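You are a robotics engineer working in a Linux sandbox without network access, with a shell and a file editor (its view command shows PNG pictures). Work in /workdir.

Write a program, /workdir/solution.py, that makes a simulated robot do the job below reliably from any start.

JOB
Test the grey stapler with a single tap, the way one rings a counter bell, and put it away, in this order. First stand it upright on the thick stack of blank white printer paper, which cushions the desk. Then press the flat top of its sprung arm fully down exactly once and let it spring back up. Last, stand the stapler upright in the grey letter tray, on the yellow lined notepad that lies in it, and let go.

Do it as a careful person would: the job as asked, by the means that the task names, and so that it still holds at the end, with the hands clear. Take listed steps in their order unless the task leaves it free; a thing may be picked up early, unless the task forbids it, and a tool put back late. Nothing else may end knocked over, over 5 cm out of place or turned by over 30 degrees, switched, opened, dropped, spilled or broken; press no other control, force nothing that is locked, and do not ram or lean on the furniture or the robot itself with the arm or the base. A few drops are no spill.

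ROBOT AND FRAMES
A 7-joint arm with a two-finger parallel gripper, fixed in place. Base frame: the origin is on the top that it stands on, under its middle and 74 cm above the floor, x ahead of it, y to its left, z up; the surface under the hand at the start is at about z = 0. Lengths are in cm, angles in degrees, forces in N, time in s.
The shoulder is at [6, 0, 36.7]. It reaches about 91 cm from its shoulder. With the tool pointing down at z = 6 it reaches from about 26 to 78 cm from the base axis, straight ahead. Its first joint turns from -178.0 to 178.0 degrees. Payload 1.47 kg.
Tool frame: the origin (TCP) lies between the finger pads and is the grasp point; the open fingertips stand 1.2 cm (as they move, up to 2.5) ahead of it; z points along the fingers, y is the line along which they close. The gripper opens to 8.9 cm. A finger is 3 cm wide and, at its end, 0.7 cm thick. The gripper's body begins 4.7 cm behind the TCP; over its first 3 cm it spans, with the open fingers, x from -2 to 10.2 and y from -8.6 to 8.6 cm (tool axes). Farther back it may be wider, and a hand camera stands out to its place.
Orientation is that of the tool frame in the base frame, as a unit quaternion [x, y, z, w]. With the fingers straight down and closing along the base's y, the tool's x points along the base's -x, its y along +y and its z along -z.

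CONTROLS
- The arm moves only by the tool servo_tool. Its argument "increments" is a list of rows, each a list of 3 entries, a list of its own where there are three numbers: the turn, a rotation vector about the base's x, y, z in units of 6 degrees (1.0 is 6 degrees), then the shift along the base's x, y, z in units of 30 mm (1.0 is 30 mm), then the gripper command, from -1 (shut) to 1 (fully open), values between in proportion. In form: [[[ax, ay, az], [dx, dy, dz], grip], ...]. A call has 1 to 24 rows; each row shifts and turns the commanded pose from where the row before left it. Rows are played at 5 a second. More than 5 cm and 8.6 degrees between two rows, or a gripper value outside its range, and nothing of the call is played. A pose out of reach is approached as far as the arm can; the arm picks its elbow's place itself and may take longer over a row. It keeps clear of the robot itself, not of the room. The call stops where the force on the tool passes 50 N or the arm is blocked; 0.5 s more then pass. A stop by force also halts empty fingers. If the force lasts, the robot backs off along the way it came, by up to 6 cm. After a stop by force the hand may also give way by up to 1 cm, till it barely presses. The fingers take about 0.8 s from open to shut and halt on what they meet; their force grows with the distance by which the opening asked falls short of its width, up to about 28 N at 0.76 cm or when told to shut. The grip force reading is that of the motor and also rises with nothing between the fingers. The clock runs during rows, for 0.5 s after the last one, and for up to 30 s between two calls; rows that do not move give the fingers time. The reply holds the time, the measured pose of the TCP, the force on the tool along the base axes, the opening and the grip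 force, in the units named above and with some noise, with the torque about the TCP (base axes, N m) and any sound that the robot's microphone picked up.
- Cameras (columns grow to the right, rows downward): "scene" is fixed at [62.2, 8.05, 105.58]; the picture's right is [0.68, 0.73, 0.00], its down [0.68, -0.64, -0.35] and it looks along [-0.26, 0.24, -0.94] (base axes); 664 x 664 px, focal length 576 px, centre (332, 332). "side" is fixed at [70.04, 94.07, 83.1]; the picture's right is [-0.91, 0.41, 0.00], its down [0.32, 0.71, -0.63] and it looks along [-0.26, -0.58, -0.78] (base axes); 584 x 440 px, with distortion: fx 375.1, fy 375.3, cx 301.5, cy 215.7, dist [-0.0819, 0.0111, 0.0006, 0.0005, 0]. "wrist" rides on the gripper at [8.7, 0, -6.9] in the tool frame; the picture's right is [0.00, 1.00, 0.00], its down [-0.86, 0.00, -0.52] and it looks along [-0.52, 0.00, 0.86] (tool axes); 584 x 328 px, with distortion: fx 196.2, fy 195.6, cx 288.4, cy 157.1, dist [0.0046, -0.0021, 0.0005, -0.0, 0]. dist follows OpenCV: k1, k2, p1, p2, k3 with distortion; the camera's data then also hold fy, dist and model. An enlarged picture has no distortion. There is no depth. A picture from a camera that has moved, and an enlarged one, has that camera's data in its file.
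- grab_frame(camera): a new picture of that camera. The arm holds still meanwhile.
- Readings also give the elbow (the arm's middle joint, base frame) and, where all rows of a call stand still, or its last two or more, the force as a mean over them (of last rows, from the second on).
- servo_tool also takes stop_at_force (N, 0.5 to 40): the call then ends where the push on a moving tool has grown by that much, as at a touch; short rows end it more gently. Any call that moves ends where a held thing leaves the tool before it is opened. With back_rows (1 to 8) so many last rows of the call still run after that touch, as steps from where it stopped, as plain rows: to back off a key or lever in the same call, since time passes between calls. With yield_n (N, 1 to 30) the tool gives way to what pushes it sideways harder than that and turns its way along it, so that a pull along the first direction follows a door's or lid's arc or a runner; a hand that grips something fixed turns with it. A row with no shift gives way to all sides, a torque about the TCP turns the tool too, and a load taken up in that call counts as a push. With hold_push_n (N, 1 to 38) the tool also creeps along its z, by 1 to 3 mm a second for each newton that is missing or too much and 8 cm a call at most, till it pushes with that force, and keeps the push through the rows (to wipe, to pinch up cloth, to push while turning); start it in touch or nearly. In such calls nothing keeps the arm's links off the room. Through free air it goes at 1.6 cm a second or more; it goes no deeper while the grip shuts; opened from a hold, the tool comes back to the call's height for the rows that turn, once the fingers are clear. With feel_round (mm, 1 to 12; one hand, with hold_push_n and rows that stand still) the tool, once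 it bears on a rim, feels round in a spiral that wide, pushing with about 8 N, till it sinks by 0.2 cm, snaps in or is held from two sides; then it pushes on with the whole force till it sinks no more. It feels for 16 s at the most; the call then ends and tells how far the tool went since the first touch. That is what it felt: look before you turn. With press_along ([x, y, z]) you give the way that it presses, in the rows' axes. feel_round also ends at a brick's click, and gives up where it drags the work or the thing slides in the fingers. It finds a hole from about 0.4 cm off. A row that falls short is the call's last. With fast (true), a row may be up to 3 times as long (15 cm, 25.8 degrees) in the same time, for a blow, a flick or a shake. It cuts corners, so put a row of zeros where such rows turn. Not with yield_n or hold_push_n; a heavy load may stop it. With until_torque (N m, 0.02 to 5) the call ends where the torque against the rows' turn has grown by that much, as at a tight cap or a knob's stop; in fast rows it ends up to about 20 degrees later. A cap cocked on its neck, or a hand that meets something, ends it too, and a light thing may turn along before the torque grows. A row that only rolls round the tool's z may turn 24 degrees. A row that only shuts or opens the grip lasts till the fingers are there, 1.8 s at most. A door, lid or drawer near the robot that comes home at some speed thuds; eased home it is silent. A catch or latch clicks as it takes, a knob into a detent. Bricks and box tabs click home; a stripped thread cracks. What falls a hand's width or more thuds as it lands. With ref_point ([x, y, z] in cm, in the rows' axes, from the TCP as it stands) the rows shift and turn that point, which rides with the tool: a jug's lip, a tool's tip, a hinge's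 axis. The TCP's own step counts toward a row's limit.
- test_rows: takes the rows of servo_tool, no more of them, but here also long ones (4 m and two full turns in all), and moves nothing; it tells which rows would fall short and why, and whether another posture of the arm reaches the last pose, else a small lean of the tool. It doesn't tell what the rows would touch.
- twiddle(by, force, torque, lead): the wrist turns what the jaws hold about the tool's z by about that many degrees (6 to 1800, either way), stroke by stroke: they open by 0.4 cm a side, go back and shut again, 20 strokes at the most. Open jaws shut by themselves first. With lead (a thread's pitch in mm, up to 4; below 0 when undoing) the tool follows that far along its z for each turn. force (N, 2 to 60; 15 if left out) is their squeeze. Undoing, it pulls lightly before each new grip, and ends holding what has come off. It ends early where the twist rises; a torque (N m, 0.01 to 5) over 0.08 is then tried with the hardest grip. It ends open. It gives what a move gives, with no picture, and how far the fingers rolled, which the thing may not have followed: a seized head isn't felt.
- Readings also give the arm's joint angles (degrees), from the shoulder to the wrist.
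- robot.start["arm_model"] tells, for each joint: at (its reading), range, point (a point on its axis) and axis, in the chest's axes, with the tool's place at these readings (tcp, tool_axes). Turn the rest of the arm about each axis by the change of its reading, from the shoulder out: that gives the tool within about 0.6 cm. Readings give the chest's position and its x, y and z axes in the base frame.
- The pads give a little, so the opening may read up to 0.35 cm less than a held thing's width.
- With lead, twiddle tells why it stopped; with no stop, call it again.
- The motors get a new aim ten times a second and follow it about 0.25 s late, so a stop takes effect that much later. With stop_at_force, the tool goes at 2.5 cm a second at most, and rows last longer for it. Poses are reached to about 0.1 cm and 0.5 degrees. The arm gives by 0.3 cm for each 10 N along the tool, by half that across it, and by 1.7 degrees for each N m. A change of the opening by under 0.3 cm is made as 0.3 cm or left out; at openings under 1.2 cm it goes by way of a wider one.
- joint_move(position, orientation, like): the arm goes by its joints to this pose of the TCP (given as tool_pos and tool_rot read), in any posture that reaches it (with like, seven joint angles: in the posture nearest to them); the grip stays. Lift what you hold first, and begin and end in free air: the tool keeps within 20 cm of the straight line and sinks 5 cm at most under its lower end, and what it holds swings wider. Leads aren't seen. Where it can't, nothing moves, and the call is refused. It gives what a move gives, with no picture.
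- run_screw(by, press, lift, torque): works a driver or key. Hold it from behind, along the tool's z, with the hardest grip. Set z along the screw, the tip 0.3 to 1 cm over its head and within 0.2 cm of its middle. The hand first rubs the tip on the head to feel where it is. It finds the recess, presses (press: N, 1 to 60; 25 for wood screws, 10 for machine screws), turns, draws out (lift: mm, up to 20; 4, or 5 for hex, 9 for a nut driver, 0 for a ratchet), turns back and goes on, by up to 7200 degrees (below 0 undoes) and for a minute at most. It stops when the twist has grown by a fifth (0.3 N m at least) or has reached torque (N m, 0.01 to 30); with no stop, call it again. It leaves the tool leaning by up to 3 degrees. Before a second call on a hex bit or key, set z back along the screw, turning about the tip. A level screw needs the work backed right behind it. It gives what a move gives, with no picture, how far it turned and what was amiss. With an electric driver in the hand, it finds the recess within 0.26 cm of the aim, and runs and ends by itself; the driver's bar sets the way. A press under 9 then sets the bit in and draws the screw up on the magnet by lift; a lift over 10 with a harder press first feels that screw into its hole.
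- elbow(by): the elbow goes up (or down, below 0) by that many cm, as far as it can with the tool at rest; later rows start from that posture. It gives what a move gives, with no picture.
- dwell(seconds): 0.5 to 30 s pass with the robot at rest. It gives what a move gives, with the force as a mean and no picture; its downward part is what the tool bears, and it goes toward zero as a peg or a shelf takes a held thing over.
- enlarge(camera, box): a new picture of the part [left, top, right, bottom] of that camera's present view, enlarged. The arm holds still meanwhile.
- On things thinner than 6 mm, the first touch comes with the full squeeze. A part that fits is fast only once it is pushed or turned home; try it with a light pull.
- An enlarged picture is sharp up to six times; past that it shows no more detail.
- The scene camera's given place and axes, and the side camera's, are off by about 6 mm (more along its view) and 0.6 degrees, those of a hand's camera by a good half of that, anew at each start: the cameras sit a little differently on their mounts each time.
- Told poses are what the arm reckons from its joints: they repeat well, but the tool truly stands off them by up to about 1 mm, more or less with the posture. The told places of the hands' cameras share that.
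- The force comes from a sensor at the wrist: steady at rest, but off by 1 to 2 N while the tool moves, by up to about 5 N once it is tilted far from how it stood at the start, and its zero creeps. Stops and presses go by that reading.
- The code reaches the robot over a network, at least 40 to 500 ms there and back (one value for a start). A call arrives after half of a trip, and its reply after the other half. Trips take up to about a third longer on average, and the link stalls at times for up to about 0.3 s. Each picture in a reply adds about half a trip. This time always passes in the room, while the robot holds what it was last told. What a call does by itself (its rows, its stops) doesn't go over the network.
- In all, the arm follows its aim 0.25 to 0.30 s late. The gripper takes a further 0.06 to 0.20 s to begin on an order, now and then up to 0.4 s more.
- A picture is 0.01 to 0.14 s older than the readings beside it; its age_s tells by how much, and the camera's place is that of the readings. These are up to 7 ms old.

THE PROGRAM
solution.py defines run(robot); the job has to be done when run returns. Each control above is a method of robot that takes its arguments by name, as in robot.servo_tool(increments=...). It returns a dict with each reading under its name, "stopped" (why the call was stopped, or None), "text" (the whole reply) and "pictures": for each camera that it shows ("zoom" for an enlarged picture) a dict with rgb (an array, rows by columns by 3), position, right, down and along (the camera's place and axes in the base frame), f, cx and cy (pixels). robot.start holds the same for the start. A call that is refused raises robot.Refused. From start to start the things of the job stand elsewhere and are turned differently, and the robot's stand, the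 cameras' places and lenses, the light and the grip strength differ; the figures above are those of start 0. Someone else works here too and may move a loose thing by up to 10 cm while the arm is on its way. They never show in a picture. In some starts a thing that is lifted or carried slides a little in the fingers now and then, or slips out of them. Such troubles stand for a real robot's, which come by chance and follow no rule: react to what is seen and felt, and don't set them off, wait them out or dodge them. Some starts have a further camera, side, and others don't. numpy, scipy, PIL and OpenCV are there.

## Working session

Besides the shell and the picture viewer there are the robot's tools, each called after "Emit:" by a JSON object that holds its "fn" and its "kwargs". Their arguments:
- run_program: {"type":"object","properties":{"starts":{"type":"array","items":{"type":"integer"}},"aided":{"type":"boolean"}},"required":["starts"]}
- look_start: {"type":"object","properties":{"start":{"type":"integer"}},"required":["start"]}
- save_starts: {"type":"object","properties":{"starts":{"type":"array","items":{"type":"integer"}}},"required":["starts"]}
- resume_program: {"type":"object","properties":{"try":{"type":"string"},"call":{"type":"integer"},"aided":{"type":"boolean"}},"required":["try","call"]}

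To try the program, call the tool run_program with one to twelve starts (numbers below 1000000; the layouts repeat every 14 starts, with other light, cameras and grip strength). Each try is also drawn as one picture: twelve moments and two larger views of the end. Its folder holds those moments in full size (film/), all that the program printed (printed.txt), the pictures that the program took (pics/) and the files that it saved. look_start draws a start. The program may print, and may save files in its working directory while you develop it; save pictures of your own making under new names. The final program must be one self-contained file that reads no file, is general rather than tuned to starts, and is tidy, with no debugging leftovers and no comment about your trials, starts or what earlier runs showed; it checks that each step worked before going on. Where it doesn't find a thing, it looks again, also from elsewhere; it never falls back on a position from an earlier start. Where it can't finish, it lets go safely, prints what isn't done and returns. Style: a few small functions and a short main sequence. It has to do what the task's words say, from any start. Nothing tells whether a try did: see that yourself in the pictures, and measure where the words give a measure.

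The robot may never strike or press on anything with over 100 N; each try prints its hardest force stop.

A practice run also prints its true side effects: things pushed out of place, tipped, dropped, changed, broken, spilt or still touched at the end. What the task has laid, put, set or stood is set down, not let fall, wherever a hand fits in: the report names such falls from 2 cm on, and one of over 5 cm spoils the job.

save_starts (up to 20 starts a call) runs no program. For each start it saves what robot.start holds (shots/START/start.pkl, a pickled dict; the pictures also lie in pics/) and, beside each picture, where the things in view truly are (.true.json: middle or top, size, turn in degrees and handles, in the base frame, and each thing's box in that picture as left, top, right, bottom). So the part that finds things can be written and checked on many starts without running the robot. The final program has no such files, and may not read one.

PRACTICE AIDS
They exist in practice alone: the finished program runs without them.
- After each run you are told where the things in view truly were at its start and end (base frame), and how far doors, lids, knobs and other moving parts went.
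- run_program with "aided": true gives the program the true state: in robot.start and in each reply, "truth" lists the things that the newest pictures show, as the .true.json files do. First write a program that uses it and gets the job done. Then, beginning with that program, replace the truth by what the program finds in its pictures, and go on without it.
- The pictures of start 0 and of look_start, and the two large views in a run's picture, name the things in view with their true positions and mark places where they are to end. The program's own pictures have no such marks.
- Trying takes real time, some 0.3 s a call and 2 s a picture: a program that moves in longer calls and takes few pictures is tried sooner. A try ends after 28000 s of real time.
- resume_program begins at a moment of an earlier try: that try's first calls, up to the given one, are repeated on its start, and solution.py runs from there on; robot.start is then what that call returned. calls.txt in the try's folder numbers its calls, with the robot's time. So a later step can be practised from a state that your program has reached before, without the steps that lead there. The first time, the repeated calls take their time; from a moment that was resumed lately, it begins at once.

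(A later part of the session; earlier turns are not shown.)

```bash
cd /workdir/dev; grep '^(' ../runs/018_start38/log.txt | head -8;  grep '^(' ../runs/018_start38/log.txt | tail -32 | cut -c1-150
```

```text
(16.4, 20.2, 90, -30) would fall short: row 2, 3 (row 2: the arm would meet the robot's body; short by 2.7 cm and 5.0 degrees; no clear posture reaches the last pose from here; it does with the tool turned by [-30.0, 0.0, 0.0] degrees about the base axes)
(16.4, 20.2, 90, -15) would fall short: row 2, 3 (row 2: the arm would meet the robot's body; short by 2.7 cm and 2.0 degrees; no clear posture reaches the last pose from here)
(16.4, 20.2, 90, 0) would fall short: row 2, 3 (row 2: the arm would meet the robot's body; short by 2.7 cm and 0.0 degrees; no clear posture reaches the last pose from here)
(16.4, 20.2, 90, 15) would fall short: row 2, 3 (row 2: joint 4 at its end (1 is at the shoulder); short by 3.0 cm and 3.0 degrees; no clear posture reaches the last pose from here)
(16.4, 20.2, 90, 30) would fall short: row 2, 3 (row 2: the arm would meet the robot's body; short by 2.6 cm and 4.0 degrees; no clear posture reaches the last pose from here)
(16.4, 20.2, -90, -30) would fall short: row 2, 3 (row 2: the arm would meet the robot's body; short by 2.6 cm and 4.0 degrees; no clear posture reaches the last pose from here)
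(16.4, 20.2, -90, -15) would fall short: row 2, 3 (row 2: the arm would meet the robot's body; short by 2.9 cm and 2.0 degrees; no clear posture reaches the last pose from here)
(16.4, 20.2, -90, 0) would fall short: row 2, 3 (row 2: the arm would meet the robot's body; short by 2.7 cm and 0.0 degrees; no clear posture reaches the last pose from here)
(16.4, 20.2, -90, 15) would fall short: row 2, 3 (row 2: the arm would meet the robot's body; short by 2.7 cm and 2.0 degrees; no clear posture reache
(16.4, 20.2, -90, 30) would fall short: row 2, 3 (row 2: the arm would meet the robot's body; short by 2.7 cm and 5.0 degrees; no clear posture reache
(17.1, 21.6, 92, -30) would fall short: row 2, 3 (row 2: the arm would meet the robot's body; short by 1.8 cm and 3.0 degrees; no clear posture reache
(17.1, 21.6, 92, -15) would fall short: row 2, 3 (row 2: the arm would meet the robot's body; short by 1.8 cm and 2.0 degrees; no clear posture reache
(17.1, 21.6, 92, 0) would fall short: row 2, 3 (row 2: the arm would meet the robot's body; short by 1.8 cm and 0.0 degrees; no clear posture reaches 
(17.1, 21.6, 92, 15) would fall short: row 2, 3 (row 2: the arm would meet the robot's body; short by 1.7 cm and 2.0 degrees; no clear posture reaches
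(17.1, 21.6, 92, 30) would fall short: row 2, 3 (row 2: the arm would meet the robot's body; short by 1.5 cm and 3.0 degrees; no clear posture reaches
(17.1, 21.6, -88, -30) would fall short: row 2, 3 (row 2: the arm would meet the robot's body; short by 1.4 cm and 3.0 degrees; no clear posture reach
(17.1, 21.6, -88, -15) would fall short: row 2, 3 (row 2: the arm would meet the robot's body; short by 1.8 cm and 2.0 degrees; no clear posture reach
(17.1, 21.6, -88, 0) would fall short: row 2, 3 (row 2: the arm would meet the robot's body; short by 1.8 cm and 0.0 degrees; no clear posture reaches
(17.1, 21.6, -88, 15) would fall short: row 2, 3 (row 2: the arm would meet the robot's body; short by 1.9 cm and 2.0 degrees; no clear posture reache
(17.1, 21.6, -88, 30) would fall short: row 2, 3 (row 2: the arm would meet the robot's body; short by 1.8 cm and 3.0 degrees; no clear posture reache
(20.5, 17.6, 132, -30) would fall short: row 3 (row 3: the arm would meet the robot's body; short by 2.7 cm and 0.0 degrees; no clear posture reaches 
(20.5, 17.6, 132, -15) would fall short: row 3 (row 3: the arm would meet the robot's body; short by 1.6 cm and 0.0 degrees; no clear posture reaches 
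(20.5, 17.6, 132, 0) every row is in reach
(20.5, 17.6, 132, 15) every row is in reach
(20.5, 17.6, 132, 30) every row is in reach
(20.5, 17.6, -48, -30) every row is in reach
(20.5, 17.6, -48, -15) every row is in reach
(20.5, 17.6, -48, 0) every row is in reach
(20.5, 17.6, -48, 15) would fall short: row 3 (row 3: the arm would meet the robot's body; short by 1.6 cm and 0.0 degrees; no clear posture reaches t
(20.5, 17.6, -48, 30) would fall short: row 3 (row 3: the arm would meet the robot's body; short by 2.9 cm and 0.0 degrees; no clear posture reaches t
(20, 18, 55, -30) every row is in reach
(20, 18, 55, -15) every row is in reach
(20, 18, 55, 0) would fall short: row 3 (row 3: the arm would meet the robot's body; short by 1.4 cm and 0.0 degrees; no clear posture reaches the las
(20, 18, 55, 15) would fall short: row 3 (row 3: the arm would meet the robot's body; short by 2.5 cm and 0.0 degrees; no clear posture reaches the la
(20, 18, 55, 30) would fall short: row 3 (row 3: the arm would meet the robot's body; short by 5.7 cm and 0.0 degrees; no clear posture reaches the la
(20, 18, -125, -30) would fall short: row 2, 3 (row 2: the arm would meet the robot's body; short by 7.2 cm and 12.0 degrees; no clear posture reaches
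(20, 18, -125, -15) would fall short: row 2, 3 (row 2: the arm would meet the robot's body; short by 3.8 cm and 3.0 degrees; no clear posture reaches 
(20, 18, -125, 0) would fall short: row 3 (row 3: the arm would meet the robot's body; short by 1.4 cm and 0.0 degrees; no clear posture reaches the l
(20, 18, -125, 15) every row is in reach
(20, 18, -125, 30) every row is in reach
```

```bash
cd /workdir/dev && cat build.sh && cat act.py
```

```text
cd /workdir/dev
if [ "$1" = final ]; then (cat see.py; echo; echo; grep -v '^ *note(' act.py) > ../solution.py; else (cat see.py; echo; echo; cat act.py harness.py) > ../solution.py; fi
python3 -m py_compile ../solution.py; rm -rf ../__pycache__
OPEN, AROUND, SHUT = 8.9, 6.0, 0.0   # finger openings
GRIP_HEIGHT = 4.2                    # of the grasp point over the stapler's foot
TAP_SPOT = np.array([4.0, 0.0, 5.6])  # the flat top of the arm, in the stapler's axes
FINGERTIP = 2.6                      # of shut fingers, ahead of the TCP
LOW, HIGH = 4.7, 10.0                # carrying heights of the foot: it clears the paper, or the tray, even if it sinks
SURE, LIKELY = 0.45, 0.3             # scores of a fit


class Unfinished(Exception):
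    pass


def bearing(point):
    return angle_of(point - SHOULDER)


def distance(point, other=SHOULDER):
    return np.linalg.norm((point - other)[:2])


def tool_axes(heading, lean=0.0, roll=0.0):
    """Fingers down, the camera's side toward heading, the fingertips leaning that way."""
    return turned(heading, -lean, 180 + roll)


def wrist_at(pos, heading, lean):
    fingers = tool_axes(heading, lean)[:, 2]
    outward = np.cross(np.cross(fingers, level(bearing(pos))), fingers)
    return pos - 24.7 * fingers - 7.6 * outward / np.linalg.norm(outward)


def lean_in_reach(pos, heading, wanted):
    """The lean nearest to the wanted one that brings the wrist neither too near to the shoulder nor too far."""
    def cost(lean):
        wrist = wrist_at(pos, heading, lean)
        return abs(lean - wanted) + 20 * max(18.5 - distance(wrist), np.linalg.norm(wrist - SHOULDER) - 64, 0)
    return min(np.arange(-30.0, 45.1), key=cost)


class Hand:
    """The arm with its gripper and its camera."""

    def __init__(self, robot):
        self.robot = robot
        self.opening = robot.start["finger_gap"]
        self.mount = None
        self.heading = bearing(np.array(robot.start["tool_pos"])) - robot.start["joint angles"][6]
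        self.read(robot.start)

    def read(self, reply):
        self.reply = reply
        self.pos = np.array(reply["tool_pos"], float)
        self.rot = Rotation.from_quat(reply["tool_rot"]).as_matrix()
        self.gap = reply["finger_gap"]
        yaw, pitch, roll = Rotation.from_matrix(self.rot).as_euler("ZYX", degrees=True)
        self.heading += wrap(yaw - self.heading)
        self.lean, self.roll = -pitch, wrap(roll - 180)

    def row(self, shift=(0, 0, 0), turn=(0, 0, 0)):
        return [[float(a) / 6 for a in turn], [float(s) / 3 for s in shift], 2 * self.opening / OPEN - 1]

    def play(self, rows, **options):
        self.read(self.robot.servo_tool(increments=rows, **options))

    def move(self, pos, heading=None, lean=None, roll=0.0, speed=15.0, **options):
        """Goes straight to a pose; tells whether it got there."""
        start = np.array([self.heading, self.lean, self.roll])
        end = np.array([self.heading if heading is None else heading, self.lean if lean is None else lean, roll])
        count = int(max(np.linalg.norm(pos - self.pos) * 5 / speed, np.linalg.norm(end - start) / 7)) + 1
        axes = [tool_axes(*a) for a in np.linspace(start, end, count + 1)]
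        rows = [self.row((pos - self.pos) / count, Rotation.from_matrix(b @ a.T).as_rotvec(degrees=True))
                for a, b in zip(axes, axes[1:])]
        for first in range(0, count, 24):
            self.play(rows[first:first + 24], **options)
            if self.reply["stopped"]:
                return False
        return np.linalg.norm(pos - self.pos) < 0.8 and abs(end[0] - self.heading) < 3

    def rise(self, height):
        if self.pos[2] < height - 0.5:
            self.move(np.append(self.pos[:2], height), roll=self.roll)

    def grip(self, opening):
        if opening != self.opening:
            self.opening = opening
            self.play([self.row()])

    def holds(self):
        return self.opening == SHUT and self.gap > 0.5

    def straighten(self):
        """Brings an elbow that has swung to the side back over the arm, where all joints have room."""
        joints = self.reply["joint angles"]
        if abs(joints[2]) > 40:
            self.read(self.robot.elbow(by=30))
            like = [float(bearing(self.pos)), 10, 0, joints[3], 0, 50, float(bearing(self.pos) - self.heading)]
            try:
                self.read(self.robot.joint_move(position=self.reply["tool_pos"], orientation=self.reply["tool_rot"], like=like))
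            except self.robot.Refused:
                pass

    def look(self, camera="wrist", fingers=True):
        view = View(self.robot.grab_frame(camera=camera)["pictures"][camera])
        if camera == "wrist" and self.mount:
            view.eye, view.axes = self.pos + self.rot @ self.mount.pos, self.mount.rot @ self.rot.T
            view.hide([part @ self.rot.T + self.pos for part in hand_shape(self.gap)[:5 if fingers else 1]])
        return view

    def find_mount(self):
        """Where the camera truly sits on the hand, from where it shows the open fingertips."""
        view, tool = self.look(), Pose(self.pos, self.rot, 0)
        seen = align(view, view.light, fingertip_edges, tool, 1.8 * np.eye(6)[:3], 0.3, 0.03, (1, 0.5, 0.25, 0.1, 0.04))
        return Pose((view.eye - (seen if seen.score > SURE else tool).pos) @ self.rot, view.axes @ self.rot, seen.score)

    def prepare(self):
        """Turns the camera's side outward and finds the camera's mount, against two backgrounds."""
        self.grip(OPEN)
        first = self.find_mount()
        self.move(self.pos, bearing(self.pos), 0)
        self.straighten()
        self.mount = max(first, self.find_mount(), key=lambda mount: mount.score)

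    def cameras(self):
        return [c for c in ("scene", "side", "wrist") if c in self.robot.start["pictures"]]

    def work_area(self):
        """Where the scene camera's axis meets the desk."""
        camera = self.robot.start["pictures"]["scene"]
        return camera["position"] - camera["along"] * camera["position"][2] / camera["along"][2]

    def look_down_on(self, point, height=20.0, heading=None):
        """Takes the open hand to where its camera has a good view of a point."""
        lean = np.clip(distance(point) - 50, 0, 30)
        heading = bearing(point) if heading is None else heading
        self.rise(min(height, 18))
        self.grip(max(self.opening, AROUND))
        self.move(np.append((point + (1.7 - lean / 3) * level(heading))[:2], height), heading, lean)
        self.straighten()
        return self.look()


def axis_heading(pose):
    """The direction of a thing's long axis, away from the robot."""
    return bearing(pose.pos) + wrap(angle_of(pose.rot[:, 0]) - bearing(pose.pos), 180)


def upright(stapler):
    return stapler.rot[2, 2] > 0.97


def body(stapler):
    return [np.vstack([COVER, FOOT]) @ stapler.rot.T + stapler.pos]


def margin_on(sheet, place, points):
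    """How far inside a sheet's outline the points lie; below zero, outside."""
    return ([sheet.length / 2, sheet.width / 2] - np.abs((np.atleast_2d(points) - place.pos) @ place.rot)[:, :2]).min()


def top_under(desk, point):
    return max([s.top for s in (PAPER, PAD) if s in desk and margin_on(s, desk[s], point) > 0], default=0.0)


def spot_thing(view, desk, thing, centre, radius, rolls=(0,)):
    """The best fit of a thing in one picture, or None."""
    if thing != STAPLER:
        if STAPLER in desk:
            view.hide(body(desk[STAPLER]), 9)
        fits = find_sheet(view, thing, centre, radius)
    else:
        fits = find_stapler(view, np.append(centre[:2], top_under(desk, centre)), radius, rolls)
        if fits and top_under(desk, fits[0].pos) != top_under(desk, centre):
            fits = find_stapler(view, np.append(fits[0].pos[:2], top_under(desk, fits[0].pos)), 4, rolls)
    return fits[0] if fits and fits[0].score > LIKELY else None


def guesses(hand, desk, thing):
    """Places where a thing may be: where it was, then what the cameras show with the arm in several places."""
    if thing in desk:
        yield desk.pop(thing)
    centre = hand.work_area()
    outward = level(bearing(centre))
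    for swing in (None, 35, -35, 0):
        if swing is not None:
            hand.look_down_on(SHOULDER + 45 * outward @ turned(swing), 34)
        fits = [spot_thing(hand.look(camera), desk, thing, centre, 55, ANY_SIDE) for camera in hand.cameras()]
        yield from sorted((f for f in fits if f and 15 < distance(f.pos) < 100), key=lambda f: -f.score)


def look_closely(hand, thing, pose):
    """A sheet from above; the stapler from above and aside, where its nose differs from its hinge."""
    if thing != STAPLER:
        return hand.look_down_on(pose.pos)
    heading = axis_heading(pose)
    aside = [pose.pos + 15 * level(heading + side) for side in (90, -90)]
    return hand.look_down_on(min(aside, key=lambda p: abs(distance(p) - 50)), heading=heading)


def locate(hand, desk, thing):
    """Finds a thing and confirms it from close by."""
    for guess in guesses(hand, desk, thing):
        seen = spot_thing(look_closely(hand, thing, guess), desk, thing, guess.pos, 14, ANY_SIDE)
        if seen and (distance(seen.pos, guess.pos) > 4 or abs(seen.rot[:, 0] @ guess.rot[:, 0]) < 0.9):
            seen = spot_thing(look_closely(hand, thing, seen), desk, thing, seen.pos, 5, ANY_SIDE)
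        if seen and seen.score > SURE:
            desk[thing] = seen
            return seen
    raise Unfinished(f"the {NAMES[thing]} was not found")


def still_there(hand, desk):
    """Looks at the stapler from where the hand is; tells whether it stands about where it was last seen."""
    view, before = hand.look(), desk[STAPLER]
    same = fit_stapler(view, before, sliding(before, 0.65, 4))
    other = spot_thing(view, desk, STAPLER, before.pos, 11)
    note("still", same, "true", true_pose())
    moved = other and other.score > same.score + 0.1 and distance(other.pos, same.pos) > 1.2
    desk[STAPLER] = other if moved else same
    return not moved and same.score > LIKELY


def pad_plan(pad):
    """The least lean that reaches the pad; with it, how far short of the middles to grip and to set down."""
    heading = bearing(pad.pos) + wrap(angle_of(pad.rot[:, 1]) - bearing(pad.pos), 180)
    for effort in np.linspace(0.3, 1, 15):
        lean, grip_short, short = 42 * effort, 1.5 * effort, 2.3 * max(2 * effort - 1, 0)
        spot = pad.pos - short * level(heading)
        wrist = wrist_at(spot - grip_short * level(heading) + GRIP_HEIGHT * UP, heading, lean)
        if np.linalg.norm(wrist - SHOULDER) < 63:
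            break
    return lean, grip_short, spot, heading


def paper_plan(paper, pad):
    """The middle of the stack, with the stapler along it and turned a little toward the tray."""
    along = bearing(pad.pos) + wrap(angle_of(paper.rot[:, 0]) - bearing(pad.pos), 180)
    return 0.0, 0.0, paper.pos, along + np.clip(bearing(pad.pos) - along, -25, 25)


def plan(desk, sheet):
    return pad_plan(desk[PAD]) if sheet is PAD else paper_plan(desk[PAPER], desk[PAD])


def in_room(hand, held):
    return Pose(hand.pos + hand.rot @ held.pos, hand.rot @ held.rot, held.score)


def in_hand(hand, pose):
    return Pose((pose.pos - hand.pos) @ hand.rot, hand.rot.T @ pose.rot, pose.score)


def grasp_point(stapler, short):
    back = -short * level(axis_heading(stapler))
    return stapler.pos + back + (GRIP_HEIGHT + 0.13 * back @ stapler.rot[:, 0]) * UP


def pick_up(hand, desk, lean, short):
    """Grips the stapler by the sides of its cover; gives its pose in the tool's axes."""
    for _ in range(6):
        stapler = locate(hand, desk, STAPLER)
        if not upright(stapler):
            raise Unfinished("the stapler lies on its side")
        heading, grasp = axis_heading(stapler), grasp_point(stapler, short)
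        hand.grip(AROUND)
        if (hand.move(grasp + 5.5 * UP, heading, lean_in_reach(grasp, heading, lean)) and still_there(hand, desk)
                and hand.move(grasp_point(desk[STAPLER], short), speed=1.5, stop_at_force=2.5)
                and still_there(hand, desk)):
            hand.grip(SHUT)
            if 3.0 < hand.gap < 4.1:
                seen = fit_stapler(hand.look(fingers=False), desk[STAPLER], sliding(stapler, 1.0, 5))
                note("settle", seen, in_hand(hand, seen), "true", true_held(hand))
                return in_hand(hand, seen if seen.score > LIKELY else desk[STAPLER])
            hand.grip(AROUND)
    raise Unfinished("the stapler could not be gripped")


def check_hold(view, hand, held):
    """The stapler's pose in the fingers, where it may have slid or pivoted."""
    freedoms = np.array([[*level(hand.heading), 0, 0, 0], [*UP, 0, 0, 0], [0, 0, 0, *hand.rot[:, 1] * 7]])
    same = fit_held_stapler(view, in_room(hand, held), list(0.1 * freedoms))
    fits = []
    for pitch, sink in product((0, -10, 10, -20, 20), (0, 1.0, 2.2)):
        start = in_room(hand, Pose(turned(0, pitch) @ held.pos, turned(0, pitch) @ held.rot, 0))
        fits.append(fit_held_stapler(view, start._replace(pos=start.pos - sink * UP), list(freedoms)))
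    best = max(fits, key=lambda p: p.score)
    note("hold", in_hand(hand, same), in_hand(hand, best), "true", true_held(hand))
    return in_hand(hand, best if best.score > same.score + 0.06 else same)


def near_tray_wall(desk, foot):
    return max(margin_on(TRAY, desk[PAD], p) for p in foot) > -1.5 and margin_on(PAD, desk[PAD], foot) < 0.5


def carry(hand, desk, held, pos, heading, lean):
    """One leg of the held stapler's way to above a place: low over the desk, higher from the tray's wall on."""
    way = np.linspace([*hand.pos[:2], hand.heading, hand.lean], [*pos[:2], heading, lean], 25)
    feet = [(FOOT @ held.rot.T + held.pos) @ tool_axes(*w[2:]).T + [*w[:2], 0] for w in way]
    wall = next((k for k, foot in enumerate(feet) if near_tray_wall(desk, foot[::3])), 25)
    height, end = (HIGH, 24) if wall < 6 else (LOW, wall - 1)
    if hand.pos[2] + feet[0][:, 2].min() < height - 0.6:
        end = 0
    hand.move(np.append(way[end, :2], height - feet[end][:, 2].min()), *way[end, 2:], speed=10)


def tool_over(held, spot, heading):
    """The tool's place, heading and lean that stand the held stapler on a spot, as level as the arm's reach allows."""
    lean = np.degrees(np.arctan2(held.rot[0, 2], -held.rot[2, 2]))
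    lean = lean_in_reach(spot - tool_axes(heading, lean) @ held.pos, heading, lean)
    foot = (FOOT @ held.rot.T + held.pos) @ tool_axes(heading, lean).T
    return spot - [*foot.mean(axis=0)[:2], foot[:, 2].min()], heading, lean


def lower(hand, pos):
    """Goes down gently till the held stapler rests on something; tells whether that was where it should be."""
    for _ in range(8):
        before = hand.pos[2]
        if hand.move(pos - 0.8 * UP, speed=1.0, stop_at_force=2) or not hand.holds():
            return False
        if hand.pos[2] < pos[2] + 0.5 or hand.pos[2] > before - 0.2:
            break
    return hand.pos[2] < pos[2] + 1.3


def sheet_moved(view, desk, sheet):
    """Looks past the held stapler; takes the sheet's new place if it is clearly elsewhere."""
    seen = spot_thing(view, desk, sheet, desk[sheet].pos, 12)
    same = fit_sheet(view, sheet, desk[sheet])
    note("sheet", same)
    if seen and seen.score > max(SURE, same.score) + 0.1 and abs(seen.rot[:, 0] @ same.rot[:, 0]) > 0.8:
        desk[sheet] = seen
    return desk[sheet] is seen


def deliver(hand, desk, sheet, gripped):
    """Carries the stapler to a sheet and lets go; tells whether it was set down there.

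    If it slides as it is lifted, or sits in the fingers in an unknown way, it is put down for a new grip.
    """
    held, lifted_at = gripped, hand.pos
    for _ in range(9):
        carry(hand, desk, held, *tool_over(held, *plan(desk, sheet)[2:]))
        if not hand.holds():
            break
        view = hand.look(fingers=False)
        held = check_hold(view, hand, held)
        desk[STAPLER] = in_room(hand, held)
        if held.score < SURE or distance(hand.pos, lifted_at) < 1 and np.linalg.norm(held.pos - gripped.pos) > 1.3:
            break
        view.hide([part @ hand.rot.T + hand.pos for part in hand_shape(hand.gap)])
        pos, _, lean = tool_over(held, *plan(desk, sheet)[2:])
        if distance(pos, hand.pos) > 1.0 or abs(lean - hand.lean) > 3 or sheet_moved(view, desk, sheet):
            continue
        if lower(hand, pos):
            hand.grip(AROUND)
            return upright(desk[STAPLER])
    desk[STAPLER] = in_room(hand, held)
    let_go(hand)
    return False


def let_go(hand):
    """Lowers what is held till it rests, opens the fingers and lifts the hand clear."""
    if hand.holds():
        lower(hand, np.append(hand.pos[:2], GRIP_HEIGHT))
    hand.grip(AROUND)
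    hand.rise(18)


def stands_on(hand, desk, sheet):
    """Looks whether the stapler stands upright with its whole foot on a sheet."""
    stapler = locate(hand, desk, STAPLER)
    place = locate(hand, desk, sheet)
    return upright(stapler) and margin_on(sheet, place, FOOT @ stapler.rot.T + stapler.pos) > -0.3


def stand_on(hand, desk, sheet):
    locate(hand, desk, sheet)
    for _ in range(5):
        set_down = deliver(hand, desk, sheet, pick_up(hand, desk, *plan(desk, sheet)[:2]))
        if stands_on(hand, desk, sheet) and set_down:
            return
    raise Unfinished(f"the stapler could not be stood on the {NAMES[sheet]}")


def press(hand, desk):
    """Presses the arm to its stop and lifts the fingers again in one stroke; tells whether it went down."""
    heading = axis_heading(desk[STAPLER])
    for opening in (AROUND, SHUT):
        stapler = desk[STAPLER]
        over = stapler.pos + stapler.rot @ TAP_SPOT + (FINGERTIP + 1.0) * UP
        hand.grip(opening)
        if not (hand.move(over, heading, 0) and still_there(hand, desk)):
            return False
    stroke = 0.3 * stapler.rot[:, 0] - UP
    hand.play([hand.row(0.3 * stroke)] * 13 + [hand.row(-1.5 * stroke)] * 3, stop_at_force=13, back_rows=3)
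    depth = over[2] + 4.5 - hand.pos[2]
    note("tap", round(depth, 2), hand.reply.get("heard"))
    return "thud" in str(hand.reply.get("heard")) or 1.9 < depth < 3.2


def tap(hand, desk):
    for _ in range(4):
        if press(hand, desk):
            return
        if not stands_on(hand, desk, PAPER):
            stand_on(hand, desk, PAPER)
    raise Unfinished("the stapler's arm could not be pressed down")


def run(robot):
    hand, desk = Hand(robot), {}
    to_do = ["standing the stapler on the paper stack", "tapping it", "standing it on the notepad"]
    try:
        hand.prepare()
        locate(hand, desk, PAD)
        stand_on(hand, desk, PAPER)
        to_do.pop(0)
        tap(hand, desk)
        to_do.pop(0)
        stand_on(hand, desk, PAD)
    except (Unfinished, robot.Refused) as reason:
        let_go(hand)
        print(f"Stopped: {reason}. Not done: {', '.join(to_do)}.")
```

```bash
cd /workdir/dev && cat see.py
```

```text
from collections import namedtuple
from itertools import product

import cv2
import numpy as np
from scipy.spatial.transform import Rotation

UP = np.array([0.0, 0.0, 1.0])
SHOULDER = np.array([6.0, 0.0, 36.7])

# Sheets: length, width and the height of their top (cm).
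Sheet = namedtuple("Sheet", "length width top")
PAPER = Sheet(21.1, 14.9, 1.2)
PAD = Sheet(27.5, 21.0, 1.2)
TRAY = Sheet(36.0, 26.5, 6.6)  # around the pad, wherever in it that lies
STAPLER = "stapler"
NAMES = {STAPLER: "stapler", PAPER: "paper stack", PAD: "notepad"}
ANY_SIDE = (0, 90, -90)

# A thing as seen: the middle of its footprint (of its top, for a sheet), its axes, how well it fits.
Pose = namedtuple("Pose", "pos rot score")


def wrap(angle, period=360.0):
    return (angle + period / 2) % period - period / 2


def level(angle):
    return np.array([np.cos(np.radians(angle)), np.sin(np.radians(angle)), 0.0])


def angle_of(vector):
    return np.degrees(np.arctan2(vector[1], vector[0]))


def turned(yaw, pitch=0.0, roll=0.0):
    return Rotation.from_euler("ZYX", [yaw, pitch, roll], degrees=True).as_matrix()


def rounded_ring(half_length, half_width, radius, bulge=0.0):
    a = np.radians(np.linspace(0, 90, 5))
    corner = np.c_[half_length + radius * (np.cos(a) - 1), half_width + radius * (np.sin(a) - 1)]
    quarter = np.vstack([corner, [[0.45 * half_length, half_width + 0.8 * bulge], [0, half_width + bulge]]])
    return np.vstack([quarter * signs for signs in product((1, -1), repeat=2)])


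def stapler_shape():
    """Corner points of the grey cover and of the black foot; x points to the nose, z up."""
    foot, cover = [], []
    for inset, z in ((0.1, 0.0), (0.0, 0.3), (0.0, 0.7), (0.2, 1.0)):
        ring = rounded_ring(7.5 - inset, 1.9 - inset, 1.2 - inset)
        foot.append(np.c_[ring, np.full(len(ring), z)])
    for inset, share in ((0.0, 0.0), (0.0, 0.76), (0.3, 0.93), (0.87, 1.0)):
        ring = rounded_ring(7.11 - inset, 1.63 - inset, 1.07 - inset, 0.08)
        cover.append(np.c_[ring, share * (1.88 - 0.88 * (ring[:, 0] / 7.11) ** 2)])
    return np.vstack(cover) @ turned(0, -7.2).T + [-0.13, 0, 3.73], np.vstack(foot)


COVER, FOOT = stapler_shape()


def hand_shape(gap):
    """Corner points (tool frame) of the convex parts of the hand that its own camera sees."""
    face = gap / 2
    root = np.sqrt(5.5 ** 2 - (face - 0.9) ** 2) - 9.1
    parts = [[(x, y, z) for x in (2.2, -2) for y in (-5.5, 5.5) for z in (-4.3, -6.5)]]
    for side in (1, -1):
        finger = [(face, root + 6.1), (face + 0.7, root + 6.1), (face + 2.2, root + 1.8), (face, root + 1.0)]
        link = [(face + 2.2, root + 2.2), (face + 4.0, root), (face + 3.5, root - 2.5), (face, root - 2.5), (face, root + 2.2)]
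        parts += [[(x, side * y, z) for x in (1.6, -1.6) for y, z in ring] for ring in (finger, link)]
    return [np.array(part) for part in parts]


class View:
    """A picture with its camera."""

    def __init__(self, picture):
        self.camera = picture
        self.eye = np.asarray(picture["position"], float)
        self.axes = np.array([picture[k] for k in ("right", "down", "along")], float)
        log = np.log(cv2.GaussianBlur(picture["rgb"].astype(np.float32), (0, 0), 0.7) + 12)
        self.light = log[..., :2].mean(axis=2)
        self.yellow = log[..., :2].min(axis=2) - log[..., 2]
        self.clear = np.ones(self.light.shape, np.float32)

    def project(self, points):
        p = (points - self.eye) @ self.axes.T
        xy = p[..., :2] / np.maximum(p[..., 2:], 0.5)
        k1, k2 = self.camera.get("dist", (0, 0))[:2]
        r2 = np.minimum((xy ** 2).sum(axis=-1, keepdims=True), 3.0)
        focal = [self.camera["f"], self.camera.get("fy", self.camera["f"])]
        return xy * (1 + k1 * r2 + k2 * r2 ** 2) * focal + [self.camera["cx"] - 0.5, self.camera["cy"] - 0.5]

    def hide(self, parts, margin=7):
        """Marks what these convex parts cover as unseen."""
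        for part in parts:
            hull = cv2.convexHull(np.round(self.project(part)).astype(np.int32))
            cv2.fillConvexPoly(self.clear, hull, 0)
            cv2.polylines(self.clear, [hull], True, 0, 2 * margin)

    def sample(self, image, pixels):
        pixels = np.atleast_2d(pixels).astype(np.float32)
        grid = pixels if pixels.ndim == 3 else pixels[None]
        border = cv2.BORDER_CONSTANT if image is self.clear else cv2.BORDER_REPLICATE
        return cv2.remap(image, grid, None, cv2.INTER_LINEAR, borderMode=border).reshape(pixels.shape[:-1])


def outline(view, points, count):
    """Evenly spaced points on the outline of a convex part, and its outward normals in the picture."""
    pixels = view.project(points).astype(np.float32)
    ring = cv2.convexHull(pixels, returnPoints=False)[:, 0]
    ring = np.append(ring, ring[0])
    sides = np.diff(pixels[ring], axis=0)
    way = np.append(0, np.cumsum(np.linalg.norm(np.diff(points[ring], axis=0), axis=1)))
    at = (np.arange(count) + 0.5) / count * way[-1]
    side = sides[np.searchsorted(way, at) - 1]
    normals = side[:, ::-1] * [1, -1] / (np.linalg.norm(side, axis=1, keepdims=True) + 1e-9)
    return np.stack([np.interp(at, way, c) for c in points[ring].T], axis=1), normals, pixels[ring]


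def stapler_edges(view, pose):
    """The stapler's visible outline, each point with its polarity (1: darker inside, 0: either)."""
    parts = [outline(view, shape @ pose.rot.T + pose.pos, 72) + (polarity,)
             for shape, polarity in ((COVER, 0), (FOOT, 1))]
    near, far = parts if (view.eye - pose.pos) @ pose.rot[:, 2] > 2 else parts[::-1]
    shown = np.array([cv2.pointPolygonTest(near[2], p, True) < -1 for p in view.project(far[0]).tolist()])
    polarity = np.append(np.full(72, near[3]), np.full(shown.sum(), far[3]))
    return np.vstack([near[0], far[0][shown]]), np.vstack([near[1], far[1][shown]]), polarity


def fingertip_edges(view, tool):
    """The outline of the tips of the open fingers."""
    boxes = [np.array(list(product((1.5, -1.5), (side * 4.45, side * 5.15), (1.1, -3.9)))) for side in (1, -1)]
    parts = [outline(view, box @ tool.rot.T + tool.pos, 90) for box in boxes]
    points, normals = (np.vstack([part[k] for part in parts]) for k in (0, 1))
    tips = (points - tool.pos) @ tool.rot[:, 2] > -0.3
    return points[tips], normals[tips], np.ones(tips.sum())


def edge_strength(view, image, pixels, normals, polarity, width, contrast):
    """How clear an edge across each normal is at these pixels (0 to 1), and whether it is seen."""
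    step = normals * width
    across = view.sample(image, pixels + step) - view.sample(image, pixels - step)
    along = view.sample(image, pixels + step[..., ::-1] * [1, -1]) - view.sample(image, pixels - step[..., ::-1] * [1, -1])
    rise = np.maximum(np.where(polarity == 0, np.abs(across), across * polarity) - np.abs(along), 0)
    return rise / (rise + contrast), view.sample(view.clear, pixels) > 0.99


def support(view, image, edges, pose, contrast, slack):
    """An outline's points, how well each lies on an edge, give or take slack (cm), and whether it is seen."""
    points, normals, polarity = edges(view, pose)
    offsets = np.outer(slack * view.camera["f"] / np.linalg.norm(points - view.eye, axis=1), np.linspace(-1, 1, 7))
    line = view.project(points)[:, None] + offsets[..., None] * normals[:, None]
    strength, seen = edge_strength(view, image, line, normals[:, None], polarity[:, None], 1.5, contrast)
    return points, strength.max(axis=1), seen.all(axis=1)


def agreement(pose, points, strength, seen):
    """From 0 to 1: high only where both ends and both sides of an outline have support."""
    local = (points - pose.pos) @ pose.rot
    end = np.abs(local[:, 0]) > np.abs(local[:, 0]).max() - 0.9
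    quarters = [q & seen for s in (1, -1) for q in (end & (s * local[:, 0] > 0), ~end & (s * local[:, 1] > 0))]
    means = [strength[q].mean() + 1e-3 if q.sum() > 2 else 0.35 for q in quarters]
    return float(np.prod(means) ** 0.25 * min(1.0, seen.mean() / 0.3))


def align(view, image, edges, pose, freedoms, contrast, slack, scales=(1, 0.45, 0.2, 0.08)):
    """Shifts and turns a pose till its outline lies on the picture's edges.

    A freedom is a twist: three shifts (cm) and three turns (degrees) in the base frame, as large as its range.
    """
    freedoms = np.array(freedoms, float)
    steps = np.array(list(product(np.linspace(-1, 1, 9 if len(freedoms) < 4 else 7), repeat=len(freedoms))))
    for scale in scales:
        points, normals, polarity = edges(view, pose)
        pixels = view.project(points)
        moved = [points + t[:3] + np.cross(np.radians(t[3:]), points - pose.pos) for t in freedoms * 0.01]
        gains = np.array([((view.project(m) - pixels) * normals).sum(axis=1) for m in moved]) * 100 * scale
        reach = int(min(np.abs(gains).sum(axis=0).max(), 150)) + 1
        offsets = np.arange(-reach, reach + 0.1, 0.5)
        line = pixels[:, None] + offsets[:, None] * normals[:, None]
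        width = max(1.2, np.median(np.abs(gains).max(axis=0)) / 5)
        strength, seen = edge_strength(view, image, line, normals[:, None], polarity[:, None], width, contrast)
        strength = np.where(seen, strength, 0.25)
        index = np.clip(np.round((steps @ gains + reach) * 2).astype(int), 0, len(offsets) - 1)
        total = strength[np.arange(len(points)), index].mean(axis=1) - 0.002 * (steps ** 2).sum(axis=1)
        twist = steps[total.argmax()] @ freedoms * scale
        pose = Pose(pose.pos + twist[:3], Rotation.from_rotvec(twist[3:], degrees=True).as_matrix() @ pose.rot, 0)
    return pose._replace(score=agreement(pose, *support(view, image, edges, pose, contrast, slack)))


def sliding(pose, shift, turn):
    """The freedoms of a thing that rests on a level top."""
    yaw = angle_of(pose.rot[:, 0])
    return [[*level(yaw) * shift, 0, 0, 0], [*level(yaw + 90) * shift, 0, 0, 0], [0, 0, 0, 0, 0, turn]]


CELL = 0.4


def window(image, length, width, along=0.0, across=0.0):
    """Mean of a ground map over a box (cm) that stands off each cell by along and across."""
    size = [2 * int(s / CELL / 2) + 1 for s in (length, width)]
    shift = np.float32([[1, 0, -along / CELL], [0, 1, -across / CELL]])
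    return cv2.warpAffine(cv2.blur(image, size), shift, image.shape[::-1], borderMode=cv2.BORDER_REPLICATE)


def scan(view, images, respond, centre, radius, turn_step, count):
    """The places and turns around centre, in its level plane, at which a filter responds best."""
    half = int((radius + 13) / CELL)
    grid = np.stack(np.meshgrid(*[np.arange(-half, half + 1) * CELL] * 2, [0.0]), axis=-1)[:, :, 0]
    pixels = view.project(grid + centre)
    maps = [view.sample(image, pixels) for image in images]
    inside = np.linalg.norm(grid, axis=-1) <= radius
    found = []
    for yaw in range(0, 180, turn_step):
        turn = cv2.getRotationMatrix2D((half, half), yaw, 1)
        response = respond(*[cv2.warpAffine(m, turn, m.shape, borderMode=cv2.BORDER_REPLICATE) for m in maps])
        rows, cols = np.nonzero(inside & (response >= cv2.dilate(response, np.ones((9, 15)))))
        for k in np.argsort(-response[rows, cols])[:count]:
            found.append(Pose(centre + turned(yaw) @ grid[rows[k], cols[k]], turned(yaw), response[rows[k], cols[k]]))
    best = []
    for pose in sorted(found, key=lambda p: -p.score):
        if all(np.linalg.norm(pose.pos - b.pos) > 2.5 or abs(pose.rot[:, 0] @ b.rot[:, 0]) < 0.97 for b in best):
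            best.append(pose)
            if len(best) == count:
                break
    return best


def grey_bar(light, busy, clear):
    """Responds to a smooth grey bar of the cover's size with sharp edges."""
    rise_x, rise_y = (np.abs(cv2.Sobel(light, -1, *d, ksize=1)) for d in ((1, 0), (0, 1)))
    sharp_x, sharp_y = (cv2.dilate(np.tanh(r / 0.15) * clear + 0.4 * (1 - clear), np.ones(k))
                        for r, k in ((rise_x - rise_y, (1, 3)), (rise_y - rise_x, (2, 1))))
    sides = [window(sharp_y, 12, CELL, 0, s * 1.8 + CELL / 2) for s in (1, -1)]
    ends = [window(sharp_x, CELL, 2, s * 7.1, 0) for s in (1, -1)]
    shade = cv2.dilate(cv2.blur(light, (5, 5)), np.ones((25, 25))) - light
    unlike = np.maximum(busy, (shade < 0.12) | (shade > 1.3)) * clear + 0.3 * (1 - clear)
    return np.minimum(*sides) + sum(sides) / 2 + sum(ends) / 2 - 3 * window(unlike, 12, 2)


def looks_like_stapler(view, pose):
    """From 0 to 1: the cover is smooth, neither black nor brighter than the desk, and the foot is darker."""
    spots = np.array([(x, y, 4.9 + 0.11 * x) for x in np.linspace(-5.5, 5.5, 23) for y in (-0.5, 0.0, 0.5)])
    pixels = view.project(spots @ pose.rot.T + pose.pos)
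    cover = view.sample(view.light, pixels).reshape(23, 3)
    seen = view.sample(view.clear, pixels).reshape(23, 3).min(axis=1) > 0.99
    if seen.sum() < 6:
        return 0.0
    ring = np.array([level(a) for a in range(0, 360, 10)]) * [10, 6, 0] @ turned(angle_of(pose.rot[:, 0])).T
    shade = np.percentile(view.sample(view.light, view.project(ring + pose.pos)), 75) - np.median(cover[seen])
    rough = np.abs(np.diff(cover[seen], axis=0)).mean()
    return float(np.interp(shade, [0, 0.12, 1.2, 1.6], [0, 1, 1, 0]) * np.interp(rough, [0.05, 0.12], [1, 0]))


def fit_stapler(view, pose, freedoms=None):
    return align(view, view.light, stapler_edges, pose, freedoms or sliding(pose, 1.6, 7), 0.1, 0.12)


def fit_held_stapler(view, pose, freedoms):
    """Scored by its whole outline, since the hand or a glare may hide one end."""
    pose = fit_stapler(view, pose, freedoms)
    _, strength, seen = support(view, view.light, stapler_edges, pose, 0.1, 0.06)
    return pose._replace(score=np.where(seen, strength, 0.25).mean())


def find_stapler(view, centre, radius, rolls=(0,), count=6):
    """The best fitting stapler on the top that holds centre: upright, or rolled on a side."""
    busy = np.clip(cv2.morphologyEx(view.light, cv2.MORPH_GRADIENT, np.ones((3, 3))) / 0.15 - 0.4, 0, 1)
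    fits = []
    for roll in rolls:
        cover, rest = turned(0, 0, roll) @ [0, 0, 4.7], 1.9 * UP * (roll != 0)
        for bar in scan(view, [view.light, busy, view.clear], grey_bar, centre + rest + cover[2] * UP, radius, 6, count):
            for rot in (bar.rot, bar.rot @ turned(180)):
                fit = fit_stapler(view, Pose(bar.pos - rot @ cover, rot @ turned(0, 0, roll), 0))
                fits.append(fit._replace(score=fit.score * looks_like_stapler(view, fit)))
    return sorted(fits, key=lambda p: -p.score)


def sheet_edges(sheet):
    corners = np.array([(x * sheet.length / 2, y * sheet.width / 2, 0) for x, y in product((1, -1), repeat=2)])
    return lambda view, pose: outline(view, corners @ pose.rot.T + pose.pos, 100)[:2] + (np.full(100, -1),)


def fit_sheet(view, sheet, pose):
    image, contrast = (view.light, 0.04) if sheet is PAPER else (view.yellow, 0.07)
    return align(view, image, sheet_edges(sheet), pose, sliding(pose, 0.9, 3), contrast, 0.35, (1, 0.4, 0.15))


def find_sheet(view, sheet, centre, radius):
    """The blank white stack, or the yellow pad: a rectangle that stands out along all four sides."""
    if sheet is PAPER:
        image, contrast = view.light, 0.04
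        marks = cv2.morphologyEx(view.light, cv2.MORPH_BLACKHAT, np.ones((7, 7))) > 0.13
        flaws = 25 * (marks | (view.light < np.percentile(view.light, 90) - 0.55) | (view.yellow > np.median(view.yellow) + 0.25))
    else:
        image, contrast = view.yellow, 0.15
        flaws = 1.5 * (view.yellow < np.median(view.yellow[view.yellow < 0.35]) + 0.25)
    flaws = cv2.blur(flaws * view.clear, (3, 3)).astype(np.float32)

    def respond(image, flaws, clear):
        rise_x, rise_y = (np.tanh(cv2.Sobel(image, -1, *d) / 4 / contrast) * clear for d in ((1, 0), (0, 1)))
        sides = [-s * window(rise_y, sheet.length, CELL, 0, s * sheet.width / 2) for s in (1, -1)]
        sides += [-s * window(rise_x, CELL, sheet.width, s * sheet.length / 2, 0) for s in (1, -1)]
        return sum(sides) / 4 - window(flaws, sheet.length - 2, sheet.width - 2)

    fits = []
    for pose in scan(view, [image, flaws, view.clear], respond, np.append(centre[:2], sheet.top), radius, 3, 3):
        pose = fit_sheet(view, sheet, pose)
        face = np.stack(np.meshgrid(np.linspace(-1, 1, 80) * (sheet.length / 2 - 1), np.linspace(-1, 1, 60) * (sheet.width / 2 - 1), [0.0]), axis=-1)[:, :, 0]
        pixels = view.project(face @ pose.rot.T + pose.pos)
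        flawed = view.sample(flaws, pixels) * view.sample(view.clear, pixels)
        fits.append(pose._replace(score=pose.score - flawed.mean()))
    return sorted(fits, key=lambda p: -p.score)
```

```bash
cd /workdir/dev && cat harness.py pre.py probe.py sm.py lg.sh; ls /workdir /workdir/dev
```

```text
# ---- development harness ----
import pickle, sys, traceback
_log = open("log.txt", "w"); _recs = []; _last = {}
def _fmt(x):
    if isinstance(x, Pose):
        e = Rotation.from_matrix(x.rot).as_euler("ZYX", degrees=True)
        return f"<{np.round(x.pos,1).tolist()} {np.round(e).astype(int).tolist()} {x.score:.2f}>"
    return str(x)
def note(*a):
    print("  #", *map(_fmt, a), file=_log, flush=True)
def _truth():
    q = _last.get("stapler"); p = _last.get("printer paper stack")
    return (f"S{q['centre']} y{q['yaw']:.0f} t{q['tilt']} arm {_last.get('stapler arm',{}).get('now')}" if q else "") + (f" P{p['centre'][:2]}" if p else "") + (f" N{_last['notepad']['centre'][:2]}" if "notepad" in _last else "")
def true_pose(T=None):
    T = T or _last; q = T.get("stapler"); a = T.get("stapler arm")
    if not q or not a: return None
    y = -np.array(a["axis"], float); y /= np.linalg.norm(y)
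    d = np.array(a["handles"][0]) - a["pivot"]; d -= y * (d @ y); d /= np.linalg.norm(d)
    if np.cross(d, y)[2] < 0 and q["tilt"] < 45: y = -y
    R = np.c_[d, y, np.cross(d, y)] @ turned(0, 17.7 - a["now"])
    return Pose(np.array(q["centre"]) - 1.6 * R[:, 2], R, 0)
def true_held(hand):
    p = true_pose(); return p and in_hand(hand, p)
class _Spy:
    def __init__(s, r): s.r = r; s.start = r.start; s.Refused = r.Refused; s.n = 0; s.st = {a: b for a, b in r.start.items() if a not in ("pictures", "truth")}
    def __getattr__(s, name):
        def call(**k):
            t = getattr(s.r, name)(**k); s.n += 1
            _last.update({x["name"]: x for x in t.get("truth", [])})
            f = sys._getframe(1); who = []
            while f and f.f_code.co_name not in ("run", "_run"): who.append(f.f_code.co_name); f = f.f_back
            who = ">".join(w for w in who[::-1] if w not in ("play", "stand_on", "<listcomp>"))
            if name == "grab_frame":
                _recs.append(dict(n=s.n, who=who, cam=k["camera"], mount=_hand[0].mount and tuple(_hand[0].mount), pic=t["pictures"][k["camera"]], st=s.st,
                                  truth={a: b for a, b in _last.items() if a in ("stapler", "stapler arm", "printer paper stack", "letter tray", "notepad")}))
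                print(s.n, who, k["camera"], file=_log, flush=True)
            elif "tool_pos" in t:
                s.st = {a: b for a, b in t.items() if a not in ("pictures", "truth")}
                e = Rotation.from_quat(t["tool_rot"]).as_euler("ZYX", degrees=True)
                print(s.n, who, t["time"], np.round(t["tool_pos"], 1).tolist(), f"h{e[0]:.0f} l{-e[1]:.0f} r{wrap(e[2]-180):.0f}", "F", t["contact_force"], "g", t["finger_gap"], _truth(),
                      "J", np.round(t["joint angles"]).astype(int).tolist(), (t["stopped"] or "")[:70], t.get("heard", ""), file=_log, flush=True)
            return t
        return call
_hand = []
_init = Hand.__init__
def _init2(self, robot): _hand.append(self); _init(self, robot)
Hand.__init__ = _init2
_spot = spot_thing
def spot_thing(view, desk, thing, *a, **k):
    r = _spot(view, desk, thing, *a, **k); note("spot", NAMES[thing], r); return r
_run = run
def run(robot):
    try: _run(_Spy(robot))
    except Exception:
        traceback.print_exc(file=_log); _log.flush(); raise
    finally:
        for r in _recs: r["pic"] = dict(r["pic"], rgb=cv2.imencode(".png", r["pic"]["rgb"])[1])
        pickle.dump(_recs, open("recs.pkl", "wb"))

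# ---- test set-up: moves the stapler to an awkward place first ----
_real = _run
def _run(robot):
    hand, desk = Hand(robot), {}
    hand.prepare(); locate(hand, desk, PAD); locate(hand, desk, PAPER)
    key = tuple(np.round(robot.start["tool_pos"]).astype(int))
    r, b, rel, lean = SETUP(desk)
    held = pick_up(hand, desk, lean, 0)
    spot = np.append((SHOULDER + r * level(b))[:2], 0)
    for _ in range(3): carry(hand, desk, held, *tool_over(held, spot, b + rel))
    let_go(hand)
    hand.look_down_on(SHOULDER + 45 * level(bearing(desk[PAPER].pos)), 32)
    note("=== real run ===")
    robot.start = dict(hand.reply, pictures=robot.start["pictures"]); _hand.clear()
    _real(robot)
def SETUP(desk):
    b = bearing(desk[PAD].pos)
    d = distance(desk[PAD].pos)
    return (26, b + 8, 0, -5) if d < 77 else (23, b + 10, 80, 0) if d < 82 else (24, b + 20, 30, -10)

def _run(robot):
    hand = Hand(robot); hand.prepare()
    hand.look_down_on(SHOULDER + 35 * level(55), 20); hand.grip(AROUND)
    first = True
    for (x, y, yaw) in ((16.4, 20.2, 90), (17.1, 21.6, 92), (20.5, 17.6, 132), (20, 18, 55)):
        for flip in (0, 180):
            out = []
            for lean in (-30, -15, 0, 15, 30):
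                pos = np.array([x, y, 4.2]); h = yaw - flip
                turn = np.array([0, 0, h - hand.heading])
                t2 = Rotation.from_matrix(tool_axes(h, lean) @ tool_axes(h, hand.lean).T).as_rotvec(degrees=True)
                r = robot.test_rows(increments=[hand.row((0, 0, 0), turn), hand.row(pos + 6 * UP - hand.pos, t2), hand.row(-6 * UP)])
                print((x, y, h, lean), r["text"][:260].replace("\n", " "), file=_log)
import sys,re,glob
for d in sorted(glob.glob('/workdir/runs/%s*/log.txt'%sys.argv[1])):
    L=open(d).read().split('\n'); print('==',d.split('/')[-2],len(L),open(d.replace('log','printed')).read().strip()[-80:])
    J=[list(map(int,re.search(r'J \[([^]]*)\]',l).group(1).split(','))) for l in L if ' J [' in l]
    print('  |j3|max',max(abs(j[2]) for j in J[4:]),'j6',min(j[5] for j in J),'j7',max(abs(j[6]) for j in J[4:]))
    f=lambda p:[re.search(r' ([-0-9.]*)>',l).group(1) for l in L if l.startswith('  # '+p)]
    print('  still',*f('still'),'| sheet',*f('sheet'),'| tap',[l[8:20] for l in L if l.startswith('  # tap')])
    for k,l in enumerate(L):
        if l.startswith('  # hold'):
            P=re.findall(r'<\[([^]]*)\] \[([^]]*)\] ([-0-9.]*)>',l)
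            v=[(float(a.split(',')[0]),float(a.split(',')[2]),int(b.split(',')[1]),c) for a,b,c in P]
            if len(v)<3 or abs(v[0][1]-v[2][1])>.45 or abs(v[0][2]-v[2][2])>3 or float(v[1][3])>float(v[0][3])+.05: print('  hold',L[k-1].split()[0],*v)
        elif l.startswith('  # still'):
            P=re.findall(r'<\[([^]]*)\] \[([^,]*),',l)
            if len(P)>1:
                a,b=[[float(x) for x in p[0].split(',')] for p in P]; e=((a[0]-b[0])**2+(a[1]-b[1])**2)**.5; t=(int(P[0][1])-int(P[1][1])+180)%360-180
                if e>.7 or abs(t)>4: print('  still-err',round(e,1),t)
        elif ' J [' in l and ('let_go' in l or ('stopped' in l and not re.search(r'lower.* t[012] arm -?0.0 ',l)) or ('thud' in l and 'press' not in l) or 'Traceback' in l):
            print('  ',re.sub(r' J \[[^]]*\]| [PN]\[[^]]*\]| in row.*?asked?| F \[[^]]*\]','',l).replace(', ',',')[:150])
        elif 'Error' in l: print(l)
sed -E 's/ J \[[^]]*\]//; s/ [PN]\[[^]]*\]//g; s/F \[([^]]*)\]/F[\1]/; s/, /,/g; s/stopped in row [0-9]+: the force on the tool changed.*/STOP/' /workdir/runs/$1/log.txt
/workdir:
dev
pics
runs
shots
solution.py
start0

/workdir/dev:
act.py
act_v1.py
aided_v1.py
build.sh
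common.py
data.py
ev1.py
fitmodel.py
harness.py
lg.sh
m1.png
m2.png
model.py
pre.py
probe.py
rec.py
see.py
see_v1.py
sm.py
t1.py
t2.pkl
t2.py
t3.py
t4.py
t5.py
t6.py
t7.py
t8.pkl
t8.py
t9.py
```

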